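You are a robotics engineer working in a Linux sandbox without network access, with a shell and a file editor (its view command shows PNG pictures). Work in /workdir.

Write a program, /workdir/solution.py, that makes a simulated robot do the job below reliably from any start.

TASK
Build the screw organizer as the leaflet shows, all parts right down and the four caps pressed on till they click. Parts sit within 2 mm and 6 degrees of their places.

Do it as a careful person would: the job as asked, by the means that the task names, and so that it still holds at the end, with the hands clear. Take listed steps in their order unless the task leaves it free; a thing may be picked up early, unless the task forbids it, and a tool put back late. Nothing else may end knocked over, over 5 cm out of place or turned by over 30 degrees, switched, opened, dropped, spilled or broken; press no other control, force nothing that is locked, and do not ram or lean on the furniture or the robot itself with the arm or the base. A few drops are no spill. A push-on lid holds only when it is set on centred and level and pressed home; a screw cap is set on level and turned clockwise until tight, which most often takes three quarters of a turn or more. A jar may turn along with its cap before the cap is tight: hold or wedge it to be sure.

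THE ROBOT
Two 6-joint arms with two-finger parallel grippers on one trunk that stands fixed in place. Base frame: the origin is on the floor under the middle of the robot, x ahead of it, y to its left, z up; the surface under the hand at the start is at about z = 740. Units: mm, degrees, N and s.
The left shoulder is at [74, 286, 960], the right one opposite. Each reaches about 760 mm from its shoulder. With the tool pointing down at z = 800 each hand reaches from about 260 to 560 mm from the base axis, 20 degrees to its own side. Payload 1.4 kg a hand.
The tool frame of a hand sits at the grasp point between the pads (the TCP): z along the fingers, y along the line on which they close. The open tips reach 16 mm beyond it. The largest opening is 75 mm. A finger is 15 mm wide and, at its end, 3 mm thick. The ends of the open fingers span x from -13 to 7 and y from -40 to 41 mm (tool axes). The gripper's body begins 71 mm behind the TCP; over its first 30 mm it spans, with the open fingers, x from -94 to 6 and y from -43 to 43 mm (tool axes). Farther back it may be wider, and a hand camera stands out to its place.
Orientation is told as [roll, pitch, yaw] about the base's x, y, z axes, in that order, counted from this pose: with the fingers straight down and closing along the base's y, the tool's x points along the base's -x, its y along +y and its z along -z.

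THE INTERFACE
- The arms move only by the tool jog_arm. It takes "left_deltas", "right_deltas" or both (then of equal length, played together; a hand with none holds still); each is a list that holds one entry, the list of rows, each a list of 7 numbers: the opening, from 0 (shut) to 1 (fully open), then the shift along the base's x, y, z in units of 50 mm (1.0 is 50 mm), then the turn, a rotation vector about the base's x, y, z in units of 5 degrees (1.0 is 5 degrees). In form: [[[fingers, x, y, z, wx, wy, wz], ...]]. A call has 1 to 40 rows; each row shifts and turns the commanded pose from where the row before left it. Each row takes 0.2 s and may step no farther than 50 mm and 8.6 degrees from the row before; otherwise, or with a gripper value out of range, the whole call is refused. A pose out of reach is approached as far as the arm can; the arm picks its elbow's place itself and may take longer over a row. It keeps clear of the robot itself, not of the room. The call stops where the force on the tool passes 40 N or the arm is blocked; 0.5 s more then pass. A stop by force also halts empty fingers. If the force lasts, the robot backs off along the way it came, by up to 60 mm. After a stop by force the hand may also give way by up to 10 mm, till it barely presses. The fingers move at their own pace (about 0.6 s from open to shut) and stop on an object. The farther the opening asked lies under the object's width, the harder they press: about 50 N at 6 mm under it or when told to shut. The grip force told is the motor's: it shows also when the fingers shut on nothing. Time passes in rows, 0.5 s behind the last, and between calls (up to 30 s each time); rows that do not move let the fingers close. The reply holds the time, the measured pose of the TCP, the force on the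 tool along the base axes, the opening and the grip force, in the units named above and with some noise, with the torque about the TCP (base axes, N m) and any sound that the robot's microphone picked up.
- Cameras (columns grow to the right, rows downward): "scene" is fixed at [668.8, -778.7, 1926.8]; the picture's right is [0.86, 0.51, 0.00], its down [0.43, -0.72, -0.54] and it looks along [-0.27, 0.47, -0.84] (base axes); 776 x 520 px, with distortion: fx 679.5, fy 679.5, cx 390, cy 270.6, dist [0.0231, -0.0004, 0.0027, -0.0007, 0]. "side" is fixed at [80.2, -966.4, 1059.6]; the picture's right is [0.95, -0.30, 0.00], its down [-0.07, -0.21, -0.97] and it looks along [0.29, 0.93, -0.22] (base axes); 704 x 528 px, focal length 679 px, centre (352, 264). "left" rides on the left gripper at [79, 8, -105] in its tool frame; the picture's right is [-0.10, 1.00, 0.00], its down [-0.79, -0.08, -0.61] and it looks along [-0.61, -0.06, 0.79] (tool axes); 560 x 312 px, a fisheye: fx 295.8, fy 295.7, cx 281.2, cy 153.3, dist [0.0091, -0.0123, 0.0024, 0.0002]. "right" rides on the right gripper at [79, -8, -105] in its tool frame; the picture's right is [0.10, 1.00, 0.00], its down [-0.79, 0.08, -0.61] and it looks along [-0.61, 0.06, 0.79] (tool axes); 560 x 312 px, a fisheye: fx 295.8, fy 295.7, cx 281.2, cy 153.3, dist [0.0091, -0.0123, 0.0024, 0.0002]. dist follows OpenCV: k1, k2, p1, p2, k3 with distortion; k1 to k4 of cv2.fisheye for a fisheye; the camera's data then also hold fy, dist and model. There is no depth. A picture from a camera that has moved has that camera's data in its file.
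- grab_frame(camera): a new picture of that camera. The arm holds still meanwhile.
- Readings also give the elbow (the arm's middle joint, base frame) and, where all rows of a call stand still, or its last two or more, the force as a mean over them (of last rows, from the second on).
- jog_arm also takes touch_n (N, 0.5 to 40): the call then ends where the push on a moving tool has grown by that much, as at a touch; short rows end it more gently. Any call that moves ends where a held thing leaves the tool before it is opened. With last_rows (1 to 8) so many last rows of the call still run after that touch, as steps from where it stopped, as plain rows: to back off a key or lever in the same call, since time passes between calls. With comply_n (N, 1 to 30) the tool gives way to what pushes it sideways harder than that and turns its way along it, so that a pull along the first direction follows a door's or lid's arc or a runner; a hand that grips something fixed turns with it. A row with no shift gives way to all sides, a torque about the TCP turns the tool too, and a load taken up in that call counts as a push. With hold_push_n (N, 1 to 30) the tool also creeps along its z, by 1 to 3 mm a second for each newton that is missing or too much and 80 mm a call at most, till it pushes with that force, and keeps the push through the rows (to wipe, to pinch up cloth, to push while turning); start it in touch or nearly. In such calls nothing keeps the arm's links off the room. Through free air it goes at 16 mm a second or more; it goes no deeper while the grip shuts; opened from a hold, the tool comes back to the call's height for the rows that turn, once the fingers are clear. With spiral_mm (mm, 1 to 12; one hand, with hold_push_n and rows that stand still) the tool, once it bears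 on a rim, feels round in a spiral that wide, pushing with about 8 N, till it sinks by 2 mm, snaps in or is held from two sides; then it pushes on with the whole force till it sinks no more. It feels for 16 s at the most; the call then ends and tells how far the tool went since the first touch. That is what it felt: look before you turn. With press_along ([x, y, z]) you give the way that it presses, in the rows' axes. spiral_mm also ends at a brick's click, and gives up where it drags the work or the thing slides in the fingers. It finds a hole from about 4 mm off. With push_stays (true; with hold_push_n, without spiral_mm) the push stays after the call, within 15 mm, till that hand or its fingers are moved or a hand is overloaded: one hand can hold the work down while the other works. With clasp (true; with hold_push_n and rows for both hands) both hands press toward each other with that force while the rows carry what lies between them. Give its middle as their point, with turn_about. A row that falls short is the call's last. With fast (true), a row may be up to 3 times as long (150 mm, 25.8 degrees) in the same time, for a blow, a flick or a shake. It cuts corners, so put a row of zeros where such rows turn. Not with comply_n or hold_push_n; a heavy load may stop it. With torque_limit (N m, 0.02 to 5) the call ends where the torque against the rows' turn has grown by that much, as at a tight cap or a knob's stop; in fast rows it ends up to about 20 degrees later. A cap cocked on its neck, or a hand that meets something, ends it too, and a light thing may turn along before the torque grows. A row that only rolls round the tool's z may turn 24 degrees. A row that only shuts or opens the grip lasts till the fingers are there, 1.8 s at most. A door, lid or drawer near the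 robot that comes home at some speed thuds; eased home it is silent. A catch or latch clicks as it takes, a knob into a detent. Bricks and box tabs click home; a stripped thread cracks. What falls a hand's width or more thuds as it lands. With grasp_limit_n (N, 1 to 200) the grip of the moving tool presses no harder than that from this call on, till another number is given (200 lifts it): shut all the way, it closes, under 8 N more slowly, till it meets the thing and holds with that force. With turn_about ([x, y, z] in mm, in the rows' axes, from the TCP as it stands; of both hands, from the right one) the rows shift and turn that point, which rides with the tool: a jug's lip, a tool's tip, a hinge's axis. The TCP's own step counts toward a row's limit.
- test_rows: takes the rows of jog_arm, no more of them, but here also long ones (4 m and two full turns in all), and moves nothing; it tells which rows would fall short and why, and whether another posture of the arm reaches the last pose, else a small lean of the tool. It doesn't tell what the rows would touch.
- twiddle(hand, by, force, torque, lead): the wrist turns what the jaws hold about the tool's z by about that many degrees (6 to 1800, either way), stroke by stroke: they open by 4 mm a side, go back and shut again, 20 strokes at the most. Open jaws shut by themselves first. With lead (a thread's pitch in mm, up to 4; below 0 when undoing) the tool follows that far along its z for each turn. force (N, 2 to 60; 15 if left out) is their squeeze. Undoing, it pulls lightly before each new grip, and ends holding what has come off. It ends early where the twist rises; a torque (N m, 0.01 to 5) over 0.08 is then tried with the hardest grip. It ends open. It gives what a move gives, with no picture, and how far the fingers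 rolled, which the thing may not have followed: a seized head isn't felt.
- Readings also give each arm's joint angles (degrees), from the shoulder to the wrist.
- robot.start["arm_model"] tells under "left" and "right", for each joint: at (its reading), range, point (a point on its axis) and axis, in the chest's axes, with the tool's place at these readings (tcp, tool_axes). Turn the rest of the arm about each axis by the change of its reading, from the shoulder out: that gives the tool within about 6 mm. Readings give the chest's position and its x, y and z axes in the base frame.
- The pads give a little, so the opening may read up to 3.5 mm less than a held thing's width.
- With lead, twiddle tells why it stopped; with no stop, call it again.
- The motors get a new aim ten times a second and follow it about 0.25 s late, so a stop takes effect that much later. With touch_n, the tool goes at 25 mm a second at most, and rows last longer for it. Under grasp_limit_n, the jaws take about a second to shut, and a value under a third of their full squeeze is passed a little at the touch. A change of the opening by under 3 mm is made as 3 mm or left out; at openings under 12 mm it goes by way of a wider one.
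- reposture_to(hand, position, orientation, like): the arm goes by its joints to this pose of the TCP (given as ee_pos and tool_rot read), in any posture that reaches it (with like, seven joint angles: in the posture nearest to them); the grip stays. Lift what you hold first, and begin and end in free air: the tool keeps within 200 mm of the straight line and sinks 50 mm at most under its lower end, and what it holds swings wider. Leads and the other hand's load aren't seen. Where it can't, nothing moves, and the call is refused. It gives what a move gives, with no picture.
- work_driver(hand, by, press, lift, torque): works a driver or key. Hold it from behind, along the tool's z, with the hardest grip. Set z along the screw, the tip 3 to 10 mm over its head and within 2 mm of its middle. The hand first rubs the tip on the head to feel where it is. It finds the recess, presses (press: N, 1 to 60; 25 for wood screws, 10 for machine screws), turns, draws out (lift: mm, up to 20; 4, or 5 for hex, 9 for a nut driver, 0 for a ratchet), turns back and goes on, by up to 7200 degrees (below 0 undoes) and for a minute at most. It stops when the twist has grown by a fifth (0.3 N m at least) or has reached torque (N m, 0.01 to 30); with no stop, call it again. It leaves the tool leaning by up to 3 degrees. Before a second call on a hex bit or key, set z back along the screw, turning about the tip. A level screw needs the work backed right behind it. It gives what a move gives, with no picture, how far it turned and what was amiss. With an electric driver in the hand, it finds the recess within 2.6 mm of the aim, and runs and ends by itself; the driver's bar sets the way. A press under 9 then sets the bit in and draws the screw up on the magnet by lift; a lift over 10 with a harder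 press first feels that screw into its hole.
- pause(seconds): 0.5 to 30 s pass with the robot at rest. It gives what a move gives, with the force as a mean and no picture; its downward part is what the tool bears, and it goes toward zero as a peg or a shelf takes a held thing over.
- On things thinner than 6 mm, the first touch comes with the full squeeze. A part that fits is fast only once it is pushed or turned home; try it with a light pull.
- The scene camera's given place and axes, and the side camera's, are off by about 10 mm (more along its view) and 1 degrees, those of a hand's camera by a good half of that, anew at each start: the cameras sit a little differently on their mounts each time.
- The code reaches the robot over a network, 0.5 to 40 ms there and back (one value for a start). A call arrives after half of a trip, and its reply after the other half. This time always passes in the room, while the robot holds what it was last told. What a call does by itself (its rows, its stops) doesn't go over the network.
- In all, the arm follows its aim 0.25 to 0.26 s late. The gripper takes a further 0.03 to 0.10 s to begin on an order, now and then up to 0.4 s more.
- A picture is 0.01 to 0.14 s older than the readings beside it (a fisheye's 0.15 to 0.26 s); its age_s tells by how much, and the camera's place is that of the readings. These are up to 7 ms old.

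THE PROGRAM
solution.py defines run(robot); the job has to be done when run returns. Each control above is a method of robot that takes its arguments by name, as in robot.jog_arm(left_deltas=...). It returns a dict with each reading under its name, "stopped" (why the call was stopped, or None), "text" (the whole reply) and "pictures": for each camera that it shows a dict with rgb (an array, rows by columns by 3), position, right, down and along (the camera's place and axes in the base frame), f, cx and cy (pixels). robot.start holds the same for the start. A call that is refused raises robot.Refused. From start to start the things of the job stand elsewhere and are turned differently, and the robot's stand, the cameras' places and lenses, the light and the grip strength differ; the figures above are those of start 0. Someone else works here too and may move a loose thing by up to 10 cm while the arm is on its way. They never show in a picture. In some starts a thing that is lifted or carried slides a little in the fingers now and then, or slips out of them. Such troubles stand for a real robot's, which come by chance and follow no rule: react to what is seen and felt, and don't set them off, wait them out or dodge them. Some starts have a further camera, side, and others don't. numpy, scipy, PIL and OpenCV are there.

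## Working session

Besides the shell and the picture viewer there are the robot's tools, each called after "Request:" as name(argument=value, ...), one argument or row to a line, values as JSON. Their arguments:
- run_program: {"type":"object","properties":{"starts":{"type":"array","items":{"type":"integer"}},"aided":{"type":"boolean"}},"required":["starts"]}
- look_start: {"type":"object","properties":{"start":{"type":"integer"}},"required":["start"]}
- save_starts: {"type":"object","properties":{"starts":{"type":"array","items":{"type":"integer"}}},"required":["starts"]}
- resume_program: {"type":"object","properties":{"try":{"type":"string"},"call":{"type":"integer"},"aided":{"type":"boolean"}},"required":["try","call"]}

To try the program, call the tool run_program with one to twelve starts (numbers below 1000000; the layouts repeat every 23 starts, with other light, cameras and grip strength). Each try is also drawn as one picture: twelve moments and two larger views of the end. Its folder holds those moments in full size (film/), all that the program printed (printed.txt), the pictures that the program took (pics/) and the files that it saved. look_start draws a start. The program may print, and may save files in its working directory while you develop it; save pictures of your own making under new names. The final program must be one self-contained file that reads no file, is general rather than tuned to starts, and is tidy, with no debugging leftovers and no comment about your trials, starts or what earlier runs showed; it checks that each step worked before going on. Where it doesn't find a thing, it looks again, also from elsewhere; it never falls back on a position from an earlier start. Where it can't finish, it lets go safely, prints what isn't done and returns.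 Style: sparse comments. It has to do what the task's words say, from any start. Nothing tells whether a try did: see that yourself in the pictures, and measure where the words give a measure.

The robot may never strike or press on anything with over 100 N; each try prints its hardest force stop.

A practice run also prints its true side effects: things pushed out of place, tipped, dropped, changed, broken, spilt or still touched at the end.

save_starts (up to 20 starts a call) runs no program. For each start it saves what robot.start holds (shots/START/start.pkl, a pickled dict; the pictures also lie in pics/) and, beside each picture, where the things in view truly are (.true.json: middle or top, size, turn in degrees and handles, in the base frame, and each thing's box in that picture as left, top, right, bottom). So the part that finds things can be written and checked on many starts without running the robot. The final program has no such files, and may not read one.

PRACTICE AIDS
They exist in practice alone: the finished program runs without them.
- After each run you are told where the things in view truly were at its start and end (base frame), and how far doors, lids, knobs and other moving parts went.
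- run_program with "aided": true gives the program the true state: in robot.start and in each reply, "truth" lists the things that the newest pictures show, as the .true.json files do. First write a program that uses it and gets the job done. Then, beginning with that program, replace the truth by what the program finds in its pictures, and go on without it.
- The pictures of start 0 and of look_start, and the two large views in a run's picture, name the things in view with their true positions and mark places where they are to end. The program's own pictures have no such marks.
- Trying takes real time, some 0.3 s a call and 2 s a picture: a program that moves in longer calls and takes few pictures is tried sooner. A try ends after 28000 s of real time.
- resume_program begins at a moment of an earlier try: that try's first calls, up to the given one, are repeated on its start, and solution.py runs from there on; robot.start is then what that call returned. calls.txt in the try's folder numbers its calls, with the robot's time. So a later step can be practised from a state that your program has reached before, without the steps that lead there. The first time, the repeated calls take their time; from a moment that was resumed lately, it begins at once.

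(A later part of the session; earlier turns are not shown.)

```bash
cd /workdir && wc -l src/* dev/* && cat src/d_arm.py
```

```text
   261 src/a_geom.py
   158 src/b_models.py
   334 src/c_vision.py
   366 src/d_arm.py
   167 src/e_scene.py
   153 src/f_find.py
   182 src/g_room.py
   239 src/h_plan.py
   111 src/j_look.py
   163 src/k_handle.py
   213 src/m_insert.py
   179 src/p_main.py
    44 dev/dyn.py
    40 dev/dyn2.py
    45 dev/full.py
    27 dev/log.py
    21 dev/stops.py
    24 dev/survey.py
  2727 total


# ---------------------------------------------------------------- arm kinematics

SHOULDER, UPPER, FORE, KINK, WRIST = 20.0, 264.0, 252.2, 13.76 * DEG, 74.0
TCP_IN_WRIST = np.array([44.0, 0, 166.2])
TABLE_HEIGHT = 740


class Chain:
    """Six joints: swing, shoulder, elbow, wrist pitch, wrist lean and tool roll (radians, robot's base frame)."""

    def __init__(self, model, chest, side):
        self.root = np.array([*np.add(model['point'][0], chest)[:2], model['point'][1][2] + chest[2]])
        self.sign, self.zero = np.array([side, 1, 1, 1, side, side]), np.array([0, 0, 0, 0, 90, 0])
        ends = (np.delete(np.array(model['range']), 2, 0).T - self.zero) * self.sign * DEG
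        self.low, self.high = ends.min(0), ends.max(0)
        self.low[4], self.high[4] = -84 * DEG, 84 * DEG

    def links(self, q, stretch=np.zeros(6)):
        """Frames of the upper arm, the forearm, the wrist and the tool."""
        a, b, c, d, e, f = np.moveaxis(np.asarray(q) / DEG, -1, 0)
        upper = pose(self.root) @ turn(Z, a) @ shift(X, SHOULDER + stretch[..., 0]) @ turn(Y, b)
        fore = upper @ shift(Z, UPPER + stretch[..., 1]) @ turn(Y, c - KINK / DEG)
        wrist = fore @ shift(Z, FORE + stretch[..., 2]) @ turn(Y, d + KINK / DEG) @ pose(WRIST * Z + stretch[..., 3:])
        return upper, fore, wrist, wrist @ turn(X, e) @ turn(Z, f) @ pose(TCP_IN_WRIST)

    def tool(self, q):
        return self.links(q)[3]

    def solve(self, T, least_bend=0):
        """Joint angles for tool poses; one that needs a straighter elbow is drawn in toward the shoulder."""
        R = T[..., :3, :3]
        w = T[..., :3, 3] - R @ TCP_IN_WRIST - self.root
        swing = np.arctan2(w[..., 1], w[..., 0])
        c, s = np.cos(swing)[..., None], np.sin(swing)[..., None]
        out, across, up = c * R[..., 0, :] + s * R[..., 1, :], c * R[..., 1, :] - s * R[..., 0, :], R[..., 2, :]
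        pitch = np.arctan2(out[..., 2], up[..., 2]) % (2 * np.pi)
        r, z = norm(w[..., :2]) - SHOULDER - WRIST * np.sin(pitch), w[..., 2] - WRIST * np.cos(pitch)
        bend = np.arccos(np.clip((r * r + z * z - UPPER ** 2 - FORE ** 2) / (2 * UPPER * FORE), -1, np.cos(least_bend)))
        shoulder = np.arctan2(r, z) - np.arctan2(FORE * np.sin(bend), UPPER + FORE * np.cos(bend))
        return np.stack([swing, shoulder, bend + KINK, pitch - shoulder - bend - KINK,
                         -np.arcsin(np.clip(across[..., 2], -1, 1)), np.arctan2(across[..., 0], across[..., 1])], -1)

    def room(self, q):
        """Degrees left to the nearest joint limit or to a nearly straight elbow."""
        return np.minimum(np.minimum(q - self.low, self.high - q).min(-1), (q[..., 2] - KINK - 10 * DEG) / 2) / DEG

    @staticmethod
    def load(q):
        """About what gravity puts on each joint, in N m."""
        pitch = q[..., 1:4].sum(-1)
        wrist = np.sin(pitch) * (1.05 + 0.71 * np.cos(q[..., 4]))
        elbow = wrist + 5.7 * np.sin(q[..., 1] + q[..., 2] - KINK)
        none = np.zeros_like(pitch)
        return np.stack([none, elbow + 9.45 * np.sin(q[..., 1]), elbow, wrist, 0.71 * np.sin(q[..., 4]) * np.cos(pitch), none], -1)


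def read_pose(reply, hand):
    T = pose(reply[hand + '_ee_pos'])
    T[:3, :3] = Rotation.from_euler('xyz', reply[hand + '_tool_rot'], degrees=True).as_matrix() * [-1, 1, -1]
    return T


class Calibration:
    """A Kalman filter for all that sets the true arm off from its readings, fed by its own camera.

    The rows of x: the stand, joint zeros, sag, play taken up by gravity, link lengths, the camera's mount,
    and joint errors that hold only near the present posture.
    """

    def __init__(self, chain, mount):
        self.chain, self.nominal_mount = chain, mount
        self.kit = pose([450, 0, TABLE_HEIGHT])
        lengths, angles = np.ones(6), np.full(6, DEG)
        both = np.r_[lengths[:3], angles[:3]]
        self.x = np.array([both * [0, 0, 0, 0, -.6, 0], 0 * angles, angles * [0, .055, .025, .08, .02, 0],
                           angles * [0, 0, 0, .16, .14, 0], 0 * lengths, 0 * both, 0 * angles])
        self.sd = np.array([both * [20, 20, 3, .4, .6, 1.2], angles * [.01, .7, .7, 2.2, 2.2, 2.6],
                            angles * [0, .03, .03, .08, .06, 0], angles * [0, 0, 0, .08, .08, 0], lengths,
                            both * [6, 6, 7, .6, .6, .7], angles * [.04, .03, .03, .08, .1, .06]])
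        self.P = np.diag(self.sd.ravel() ** 2)

    def _offsets(self, q, x):
        load = self.chain.load(q)
        return x[..., 1, :] + x[..., 2, :] * load + x[..., 3, :] * np.tanh(5 * load) + x[..., 6, :]

    def _stand(self, x):
        root = pose(self.chain.root)
        return inv(self.kit) @ nudge(root, x[..., 0, :]) @ inv(root)

    @property
    def stand(self):
        return self._stand(self.x)

    def links(self, q, x=None):
        x = self.x if x is None else x
        stand = self._stand(x)
        return [stand @ T for T in self.chain.links(q + self._offsets(q, x), x[..., 4, :])]

    def tool(self, q):
        return self.links(q)[3]

    def mount(self, x=None):
        return nudge(self.nominal_mount, (self.x if x is None else x)[..., 5, :])

    def rough(self, T, least_bend=0):
        """Joint angles for tool poses, good to a millimetre or two."""
        q = self.chain.solve(inv(self.stand) @ T, least_bend)
        return q - self._offsets(q, self.x)

    def solve(self, T):
        aim, q = T, self.rough(T)
        for _ in range(3):
            aim = nudge(aim, gap(T, self.tool(q)))
            q = self.rough(aim)
        return q

    def predict(self, measure):
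        """A pose as a function of the state: its value, covariance and Jacobian."""
        steps = np.maximum(self.sd.ravel(), 1e-6) * 1e-3
        poses = measure(self.x + np.vstack([0 * steps, np.diag(steps)]).reshape(-1, *self.x.shape))
        J = (gap(poses[1:], poses[0]) / steps[:, None]).T
        cov = J @ self.P @ J.T
        return poses[0], cov + np.diag(np.diag(cov)) * 0.05 ** 2 + spread(0.12, 0.02), J

    def update(self, T, cov, J, fit):
        pull = np.linalg.inv(cov)
        gain = self.P @ J.T @ pull
        self.x = self.x + (gain @ gap(fit.T, T)).reshape(self.x.shape)
        self.P = self.P - gain @ (cov - fit.cov) @ gain.T
        self.P = (self.P + self.P.T) / 2

    def slide(self, offset):
        self.kit = self.kit @ offset
        self.P = self.P + np.diag((self.sd * np.r_[0.1, [0.02] * 5, 1][:, None]).ravel() ** 2)

    def drift(self, travel):
        keep = np.ones_like(self.x)
        keep[6] = 0.9 * np.exp(-abs(travel) / (8 * DEG))
        self.x = self.x * keep
        keep = keep.ravel()
        self.P = self.P * np.outer(keep, keep) + np.diag((1 - keep ** 2 + 0.002 ** 2) * self.sd.ravel() ** 2)


# ---------------------------------------------------------------- driving one arm

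PLAY = np.array([.18, .07, .035, .05, .1, .08]) * DEG
FRICTION = np.array([.34, .18, .9, .75, .75, .7]) * DEG
FRICTION_PER_LOAD = np.array([0, .115, 0, 0, 0, 0]) * DEG
BIAS = np.array([0, -.17, -.14, 0, 0, 0]) * DEG
BIAS_PER_LOAD = np.array([0, 0, 0, 0, -.5, 0]) * DEG
LAG = np.array([.06, .06, .06, .18, .14, .14])
PULSE_YIELD = np.array([.4, .55, .55, .5, .55, .5])
PULSE_SCATTER = np.array([.1, .22, .22, .07, .06, .06]) * DEG
STIFFNESS = np.array([80, 80, 80, 10, 10, 10])
SHOULDER_JOINT = np.eye(6)[1]
ROW_S, ROW_MM, ROW_DEG = 0.2, 48, 8.3


class Arm:
    """Joint-space control through jog_arm.

    read is what the motors tell, q the links' angles behind the play, and aim what was commanded. To move a
    joint, its aim is set past its friction; at rest the aim lies where friction holds the joint fast.
    """

    def __init__(self, robot, hand):
        start = robot.start
        self.robot, self.hand, self.side = robot, hand, 1 if hand == 'left' else -1
        self.chain = Chain(start['arm_model'][hand], start['chest position'], -self.side)
        self.lens = View(start['pictures'][hand])
        self.model = Calibration(self.chain, inv(read_pose(start, hand)) @ self.lens.told)
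        self.read = self._motors(start)
        self.q, self.aim = self.read.copy(), self.read.copy()
        self.bias, self.friction = self.unhindered = BIAS, FRICTION
        self.opening = self.asked = min(start[hand + '_opening'], FULL_OPEN)
        self.part = self.grip = self.planned = self.width = self.other = None
        self.clicks = self.misses = 0

    @property
    def tool(self):
        return self.model.tool(self.q)

    @property
    def gape(self):
        return max(self.opening, self.asked)

    def bodies(self, q=None):
        links = self.model.links(self.q if q is None else q)
        return gripper(links[3], self.opening, FINGER_SEEN) + [Body(s, T) for s, T in zip(LINKS, links)]

    def points(self, q, opening):
        """Points on the fingers, on the rest of the hand with the wrist, and on the arm, at postures q."""
        upper, fore, wrist, tool = self.model.links(q)
        return (move(tool, finger_points(opening)),
                np.concatenate([move(tool, PALM.skin(12)), move(wrist, LINKS[2].skin(24))], -2),
                np.concatenate([move(upper, LINKS[0].skin(36)), move(fore, LINKS[1].skin(36))], -2))

    def _motors(self, reply):
        """The motors' angles that agree best with the rounded pose and joint readings."""
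        T = read_pose(reply, self.hand)
        q = self.chain.solve(T)
        joints = (np.delete(reply[self.hand + '_joint angles'], 2) - self.chain.zero) * self.chain.sign * DEG
        J = slopes(lambda q: gap(self.chain.tool(q), T) / np.repeat([1, DEG], 3), q) * DEG
        return q + np.linalg.solve(J.T @ J + np.eye(6), np.clip(joints - q, -0.3 * DEG, 0.3 * DEG))

    def take(self, read, path=()):
        """Takes a new reading, reached by way of the given motor angles."""
        before = self.q
        for row in [*path, read]:
            self.q = np.clip(self.q, row - PLAY, row + PLAY)
        self.read = read
        if len(path):
            self.model.drift(self.q - before)
        if self.part is not None:
            self.part.T = self.tool @ self.grip

    def _lead(self, q, way):
        """How far the aim lies from the motors' angles q while they move that way, or rest (way 0)."""
        load = self.chain.load(q)
        return self.bias + BIAS_PER_LOAD * load + way * (self.friction + FRICTION_PER_LOAD * abs(load))

    def _learn(self, missing, way, rate):
        missing = np.clip(missing, -0.6 * DEG, 0.6 * DEG) * rate
        self.bias = np.clip(self.bias + 0.7 * missing, BIAS - DEG, BIAS + DEG)
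        self.friction = np.clip(self.friction + 0.3 * missing * way, 0.65 * FRICTION - 0.1 * DEG, FRICTION + 0.4 * DEG)

    def send(self, aims):
        """Commands a list of joint aims, one to a row, splitting rows that are too long. Gives the new reading."""
        rows, last = [], self.aim
        for aim in np.clip(aims, self.chain.low + 0.01, self.chain.high - 0.01):
            mm, degrees = apart(self.chain.tool(aim), self.chain.tool(last))
            n = int(max(mm / ROW_MM, degrees / ROW_DEG)) + 1
            rows += list(last + np.outer(np.arange(1, n + 1) / n, aim - last))
            last = aim
        for k in range(0, len(rows), 40):
            poses = self.chain.tool(np.array([self.aim] + rows[k:k + 40]))
            steps = gap(poses[1:], poses[:-1]) / np.repeat([50, 5 * DEG], 3)
            deltas = [[[float(self.asked / FULL_OPEN), *step] for step in steps.tolist()]]
            reply = self.robot.jog_arm(**{self.hand + '_deltas': deltas})
            self.aim = rows[k:k + 40][-1]
            self.clicks += 'snap' in reply['text'] or 'click' in reply['text']
            for arm in (self, self.other):
                arm.opening = reply[arm.hand + '_opening']
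            self.other.take(self.other._motors(reply))
            self.force = np.array(reply.get(self.hand + '_mean force', reply[self.hand + '_ft_force']))
            extra = [l for l in reply['text'].split('\n') if not l.startswith(('left_', 'right_', 'chest', 'time_s')) and 'joints allow' not in l]
            if extra: note('TEXT', self.hand, extra)
            if reply['stopped'] or 'short by' in reply['text']:
                self.aim = self._motors(reply)
                self.take(self.aim, [self.aim])
                raise Trouble(f'the {self.hand} arm was stopped: {reply["stopped"] or "out of reach"}')
        return self._motors(reply)

    def follow(self, path, free=True):
        """Moves the links along joint angles, one to a row. Unless free, the tool may meet something."""
        path = np.where(abs(np.asarray(path) - self.q).max(0) < 0.1 * DEG, self.q, path)
        steps = np.diff(np.vstack([self.q, path]), axis=0)
        ways = np.array(list(itertools.accumulate(np.sign(steps.round(7)), lambda old, new: np.where(new, new, old))))
        motors = np.where(ways, path + ways * PLAY, self.read)
        aims = motors + self._lead(path, ways) + LAG / ROW_S * np.vstack([steps[1:] + steps[:-1], 0 * steps[:1]]) / 2
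        far = (abs(motors - self.read).max(0) > 0.6 * DEG) & free
        read = self.send([*aims, aims[-1], aims[-1]] + [motors[-1] + self._lead(path[-1], 0)] * free)
        self._learn(far * (motors[-1] - read), ways[-1], 0.45)
        self.take(read, np.where(far, motors + read - motors[-1], read))

    def travel(self, waypoints):
        """A smooth move through joint waypoints."""
        dense = interpolate([self.q, *waypoints], 1.0)
        tool = self.chain.tool(dense)
        mm, degrees = apart(tool[1:], tool[:-1])
        rows = np.r_[0, np.cumsum(np.max([mm / 40, degrees / 7.5, abs(np.diff(dense, axis=0)).max(1) / (9 * DEG)], 0))]
        self.bias, self.friction = self.unhindered
        self.follow(resample(dense, rows, ease(int(rows[-1] + 2.5)) * rows[-1]))
        note('    travel', self.hand, (self.q - dense[-1]) / DEG, self.bias / DEG)
        if abs(self.q - dense[-1]).max() > 3 * DEG:
            raise Trouble(f'the {self.hand} arm was held up')
        self.unhindered = self.bias, self.friction

    def line(self, T, speed=50, free=True):
        """A straight move of the tool to the pose T; tells whether it got there."""
        d = gap(T, self.tool)
        n = int(max(norm(d[:3]) / speed, norm(d[3:]) / DEG / 15) / ROW_S + 2.5)
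        self.bias, self.friction = self.unhindered
        self.follow(self.model.solve(nudge(self.tool, np.outer(ease(n), d))), free)
        if free: note('    line', self.hand, gap(self.tool, T)[:3])
        return apart(self.tool, T)[0] < 9

    def pulse(self, step):
        """A small step of some joints, by a short push past their friction."""
        way, before = np.sign(step), self.read
        wanted = np.where(way, self.q + step + way * PLAY - before, 0)
        push = before + self._lead(before, way) + wanted / PULSE_YIELD
        read = self.send([push, push, before + wanted + self._lead(before, 0)])
        stuck = (read - before) * way < 0.03 * DEG
        self._learn(abs(way) * (wanted + before - read) / PULSE_YIELD + stuck * way * 0.15 * DEG, way, 0.55)
        self.take(read, [read])

    def trim(self, errors, tries=8):
        """Small steps of as few joints as will do, until all errors(tool pose) are under 1."""
        for _ in range(tries):
            error = errors(self.tool)
            if abs(error).max() < 1:
                return True
            A, options = slopes(lambda q: errors(self.model.tool(q)), self.q), []
            for use in grid(*[(0, 1)] * 6)[1:]:
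                step = -np.linalg.solve((A * use).T @ (A * use) + np.eye(6) / DEG ** 2, (A * use).T @ error)
                scatter = norm(A.T) * use * (PULSE_SCATTER + 0.2 * abs(step))
                options.append((norm(A @ step + error) ** 2 + scatter @ scatter, step))
            step = min(options, key=lambda option: option[0])[1]
            if abs(step).max() > 0.9 * DEG:
                self.follow(self.q + np.outer(ease(3), step))
            else:
                self.pulse(step)
            note('   trim', error, step / DEG)
        return abs(errors(self.tool)).max() < 1

    def reach(self, T, speed=50, within=1.0):
        """A straight move that ends within so many millimetres and degrees."""
        def errors(tool):
            return gap(tool, T) / np.repeat([within, within * DEG], 3)

        arrived = apart(self.tool, T)[0] < 4 or self.line(T, speed)
        if not arrived or not self.trim(errors, 4) and apart(self.tool, T)[0] > within + 3:
            raise Trouble(f'the {self.hand} hand has met something')

    def dip(self, angle, free):
        """Lowers or raises the tool by the shoulder alone, while friction holds all other joints still."""
        self.follow(self.q + np.outer(ease(5), angle * SHOULDER_JOINT), free)

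    def press(self, force, point, rows=3):
        """Pushes with a force through a point, by setting the aim as far off as the joints' springs need."""
        local = move(inv(self.tool), point)
        give = slopes(lambda q: move(self.model.tool(q), local[None])[:, 0], self.q).T @ force / 1000 / STIFFNESS
        aim = self.read + give + self._lead(self.read, np.clip(give / (0.5 * DEG), -1, 1))
        self.take(self.send([*(self.aim + np.outer(np.arange(1, rows + 1) / rows, aim - self.aim)), aim, aim]))

    def rest(self, rows=1):
        aim = self.read + self._lead(self.read, 0)
        self.take(self.send(self.aim + np.outer(np.arange(1, rows + 1) / rows, aim - self.aim)))

    def set_fingers(self, opening):
        self.asked = float(np.clip(opening, 0, FULL_OPEN))
        self.take(self.send([self.aim] * 2))


def slopes(function, q):
    values = function(q + np.vstack([np.zeros(6), np.eye(6) * 1e-4]))
    return (values[1:] - values[0]).T / 1e-4


def ease(n):
    """Fractions of a move at the ends of n rows, slow at the start and slower at the end."""
    speed = np.minimum(np.minimum((np.arange(n) + 1) / 2, (np.arange(n, 0, -1) - 0.4) / 2.6), 1)
    return np.cumsum(speed) / speed.sum()


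def resample(path, marks, at):
    return np.stack([np.interp(at, marks, column) for column in np.transpose(path)], 1)


def interpolate(waypoints, degrees):
    lengths = abs(np.diff(waypoints, axis=0)).max(1) / DEG + 1e-6
    marks = np.r_[0, np.cumsum(lengths)]
    return resample(waypoints, marks, np.union1d(np.arange(0, marks[-1], degrees), marks))
```

```bash
cd /workdir && cat src/a_geom.py
```

```text
"""Builds the screw organizer in the leaflet's order: posts, long dividers, cross dividers, walls, caps.

Positions are in the kit's frame: its origin lies on the table under the middle of the base, with z up.
"""
import collections
import functools
import itertools

import cv2
import numpy as np
from scipy.linalg import block_diag
from scipy.optimize import linear_sum_assignment
from scipy.spatial import ConvexHull, cKDTree
from scipy.spatial.transform import Rotation

cv2.setNumThreads(1)

DEG = np.pi / 180
X, Y, Z = np.eye(3)
SIGNS = (-1, 1)
RANDOM = np.random.default_rng(0)


# ---------------------------------------------------------------- poses

def norm(v, **kw):
    return np.sqrt(np.square(v).sum(-1, **kw))


def unit(v):
    return v / (norm(v, keepdims=True) + 1e-12)


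def pose(p=(0, 0, 0), w=(0, 0, 0)):
    """4x4 pose(s) from position(s) and rotation vector(s)."""
    p, w = np.broadcast_arrays(np.asarray(p, float), np.asarray(w, float))
    T = np.zeros(p.shape[:-1] + (4, 4))
    T[..., :3, :3] = Rotation.from_rotvec(np.array(w).reshape(-1, 3)).as_matrix().reshape(p.shape + (3,))
    T[..., :3, 3] = p
    T[..., 3, 3] = 1
    return T


def shift(axis, mm):
    return pose(np.multiply.outer(mm, axis))


def turn(axis, degrees):
    return pose(w=np.multiply.outer(np.asarray(degrees) * DEG, axis))


def frame(y, z, p):
    """Pose(s) at p with the given z axis and the y axis nearest to y."""
    y, z, p = np.broadcast_arrays(y, unit(np.asarray(z, float)), p)
    x = unit(np.cross(y, z))
    T = pose(p)
    T[..., :3, :3] = np.stack([x, np.cross(z, x), z], -1)
    return T


def inv(T):
    out = np.zeros_like(T)
    out[..., :3, :3] = np.swapaxes(T[..., :3, :3], -1, -2)
    out[..., :3, 3] = -np.einsum('...ij,...j->...i', out[..., :3, :3], T[..., :3, 3])
    out[..., 3, 3] = 1
    return out


def move(T, points):
    return points @ np.swapaxes(T[..., :3, :3], -1, -2) + (T[:3, 3] if T.ndim == 2 else T[..., None, :3, 3])


def gap(A, B):
    """Shift and rotation vector that take pose B to pose A, in the outer axes."""
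    R = A[..., :3, :3] @ np.swapaxes(B[..., :3, :3], -1, -2)
    w = Rotation.from_matrix(R.reshape(-1, 3, 3)).as_rotvec().reshape(R.shape[:-1])
    return np.concatenate([A[..., :3, 3] - B[..., :3, 3], w], -1)


def nudge(T, d):
    """The inverse of gap: T shifted by d[:3] and turned about its own origin by d[3:]."""
    d = np.asarray(d, float)
    out = pose(w=d[..., 3:]) @ T
    out[..., :3, 3] = T[..., :3, 3] + d[..., :3]
    return out


def apart(A, B):
    d = gap(A, B)
    return norm(d[..., :3]), norm(d[..., 3:]) / DEG


def spread(mm, degrees, T=np.eye(4)):
    """Covariance of a pose change, from its standard deviations in the axes of T."""
    R = np.kron(np.eye(2), T[:3, :3])
    return R * np.r_[np.broadcast_to(mm, 3), np.broadcast_to(degrees, 3) * DEG] ** 2 @ R.T


def grid(*axes):
    return np.stack(np.meshgrid(*axes, indexing='ij'), -1).reshape(-1, len(axes)).astype(float)


def products(A, B):
    return (A[:, None] @ B[None]).reshape(-1, 4, 4)


# ---------------------------------------------------------------- solids

TABLE, MAT, PINE, CHERRY, WALNUT, BLACK, UNKNOWN = range(7)
TABLE_TOP = np.array([[-200, -430], [175, 440]])


class Piece:
    """A convex piece of a solid; a cut one is taken out of the others."""

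    def __init__(self, corners, material, cut=False, round_side=False):
        self.corners = np.array(corners, float)
        self.material, self.cut, self.round_side = material, cut, round_side
        hull = ConvexHull(self.corners)
        _, first, face = np.unique(np.round(hull.equations, 4) + 0.0, axis=0, return_index=True, return_inverse=True)
        face = face.ravel()
        self.normals, self.offsets = hull.equations[first, :3], -hull.equations[first, 3]
        self.triangles, self.facing = self.corners[hull.simplices], hull.equations[:, :3]
        self.lines = sorted({tuple(sorted(np.delete(hull.simplices[i], k))) for i in range(len(face)) for k in range(3)
                             if face[hull.neighbors[i, k]] != face[i]})

    def holds(self, points, margin=0):
        return (points @ self.normals.T < self.offsets + margin).all(-1)

    def span(self, origin, rays):
        """Where the rays enter and leave the piece, and through which faces."""
        rate = self.normals.astype(np.float32) @ rays.T
        rate[rate == 0] = 1e-12
        t = (self.offsets - self.normals @ origin).astype(np.float32)[:, None] / rate
        near, far = np.where(rate < 0, t, -np.inf), np.where(rate > 0, t, np.inf)
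        return near.max(0), far.min(0), near, far


def box(xs, ys, zs, material, cut=False):
    return Piece(list(itertools.product(xs, ys, zs)), material, cut)


def rod(x, y, radii, zs, material, cut=False):
    n = 32 if np.max(radii) > 8 else 16
    rings = zip(np.broadcast_to(radii, len(zs)) / (1 - (np.pi / n) ** 2 / 3), zs)
    return Piece([(x + r * np.cos(a), y + r * np.sin(a), z) for r, z in rings for a in np.arange(n) * 2 * np.pi / n],
                 material, cut, True)


def span(half, centre=0):
    return centre - half, centre + half


class Solid:
    def __init__(self, *pieces):
        self.adds = [p for p in pieces if not p.cut]
        self.cuts = [p for p in pieces if p.cut]
        self.corners = np.vstack([p.corners for p in self.adds])
        self.low, self.high = self.corners.min(0), self.corners.max(0)
        self.centre, self.radius = (self.low + self.high) / 2, norm(self.high - self.low) / 2

    def holds(self, points, margin=0):
        inside = np.any([p.holds(points, margin) for p in self.adds], 0)
        for p in self.cuts:
            inside &= ~p.holds(points, -margin)
        return inside

    @functools.lru_cache(None)
    def skin(self, step):
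        """Points about a step apart all over the solid, corners first."""
        points = [self.corners]
        for a, b, c in np.vstack([p.triangles for p in self.adds]):
            n = int(max(norm(b - a), norm(c - a), norm(c - b)) / step * 1.5) + 2
            u = grid(*[np.linspace(0, 1, n)] * 2)
            points.append(a + u[u.sum(1) < 1.001] @ np.array([b - a, c - a]))
        points = np.vstack(points)
        return points[np.unique(np.round(points / step), axis=0, return_index=True)[1]]

    @functools.lru_cache(None)
    def patches(self, count):
        """Points that share out the main material's surface evenly, with their area vectors."""
        pieces = [p for p in self.adds if p.material == self.adds[0].material]
        a, b, c = np.vstack([p.triangles for p in pieces]).transpose(1, 0, 2)
        area = norm(np.cross(b - a, c - a)) / 2
        k = np.arange(count) + 0.5
        i = np.searchsorted(np.cumsum(area), k / count * area.sum())
        u, v = np.sqrt(k * 0.7548777 % 1)[:, None], (k * 0.5698403 % 1)[:, None]
        points, facing = a[i] + u * (b[i] - a[i] + v * (c[i] - b[i])), np.vstack([p.facing for p in pieces])[i]
        outside = ~self.holds(points + 0.2 * facing)
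        return points[outside], facing[outside] * area.sum() / count

    def edges(self):
        """A point for each millimetre of true edge: position, direction, rank for thinning, if on a round side, edge."""
        points, ways, soft, edge = [], [], [], []
        for piece in self.adds + self.cuts:
            for a, b in piece.corners[np.array(piece.lines)]:
                n = max(1, int(round(norm(b - a))))
                points.append(a + np.outer((np.arange(n) + 0.5) / n, b - a))
                ways.append(np.tile(unit(b - a), (n, 1)))
                soft.append(np.full(n, piece.round_side and abs(unit(b - a)[2]) > 0.1))
                edge.append(np.full(n, len(edge) - len(edge) % (6 if piece.round_side and n < 4 else 1)))
        points, ways, soft, edge = map(np.concatenate, (points, ways, soft, edge))
        u = unit(np.cross(ways, np.where(abs(ways[:, 2:]) > 0.9, X, Z)))
        v = np.cross(ways, u)
        count = sum(self.holds(points + 0.2 * (np.cos(a) * u + np.sin(a) * v)).astype(int)
                    for a in (np.arange(8) + 0.5) * np.pi / 4)
        keep = (count % 4 != 0) | soft | (self.adds[0].material == BLACK)
        rank = np.arange(len(points)) * 0.6180339887 % 1
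        return points[keep], ways[keep], rank[keep], soft[keep], edge[keep]

    def cast(self, origin, rays):
        """Depth of the first hit of each ray, its material, its normal and whether it lies in a recess."""
        n = len(rays)
        depth, material = np.full(n, np.inf, np.float32), np.zeros(n, int)
        normal, recess = np.zeros((n, 3), np.float32), np.zeros(n, bool)
        cuts = None
        for piece in self.adds:
            t, end, near, _ = piece.span(origin, rays)
            i = np.flatnonzero((t < end) & (t > 0) & (t < depth))
            if not len(i):
                continue
            t, end, face, deep = t[i], end[i], piece.normals[near[:, i].argmax(0)], np.zeros(len(i), bool)
            if cuts is None:
                cuts = [p.span(origin, rays) for p in self.cuts]
            for p, (t0, t1, _, far) in zip(self.cuts, cuts):
                k = np.flatnonzero((t0[i] <= t + 0.01) & (t < t1[i]))
                t[k], face[k], deep[k] = t1[i[k]], -p.normals[far[:, i[k]].argmin(0)], True
            ok = (t < end - 0.01) & (t < depth[i])
            i = i[ok]
            depth[i], material[i], normal[i], recess[i] = t[ok], piece.material, face[ok], deep[ok]
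        return depth, material, normal, recess


class Body:
    def __init__(self, solid, T=np.eye(4)):
        self.solid, self.T = solid, T


class Hits:
    """What a bundle of rays from one point meets first among some bodies and the table."""

    def __init__(self, bodies, origin, rays):
        n = len(rays)
        self.depth = np.where(rays[:, 2] < -1e-3, -origin[2] / np.minimum(rays[:, 2], -1e-3), 1e5)
        spot = origin[:2] + rays[:, :2] * self.depth[:, None]
        self.material = np.where(((spot > TABLE_TOP[0]) & (spot < TABLE_TOP[1])).all(1), TABLE, UNKNOWN)
        self.normal = np.tile(Z, (n, 1))
        self.recess, self.body = np.zeros(n, bool), np.full(n, -1)
        for k, body in enumerate(bodies):
            to = move(body.T, body.solid.centre) - origin
            excess = to @ to - body.solid.radius ** 2
            i = np.flatnonzero(rays @ to > np.sqrt(excess)) if excess > 0 else np.arange(n)
            if not len(i):
                continue
            R = body.T[:3, :3]
            depth, material, normal, recess = body.solid.cast((origin - body.T[:3, 3]) @ R, np.float32(rays[i] @ R))
            ok = depth < self.depth[i]
            i = i[ok]
            self.depth[i], self.material[i], self.recess[i], self.body[i] = depth[ok], material[ok], recess[ok], k
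            self.normal[i] = normal[ok] @ R.T
```

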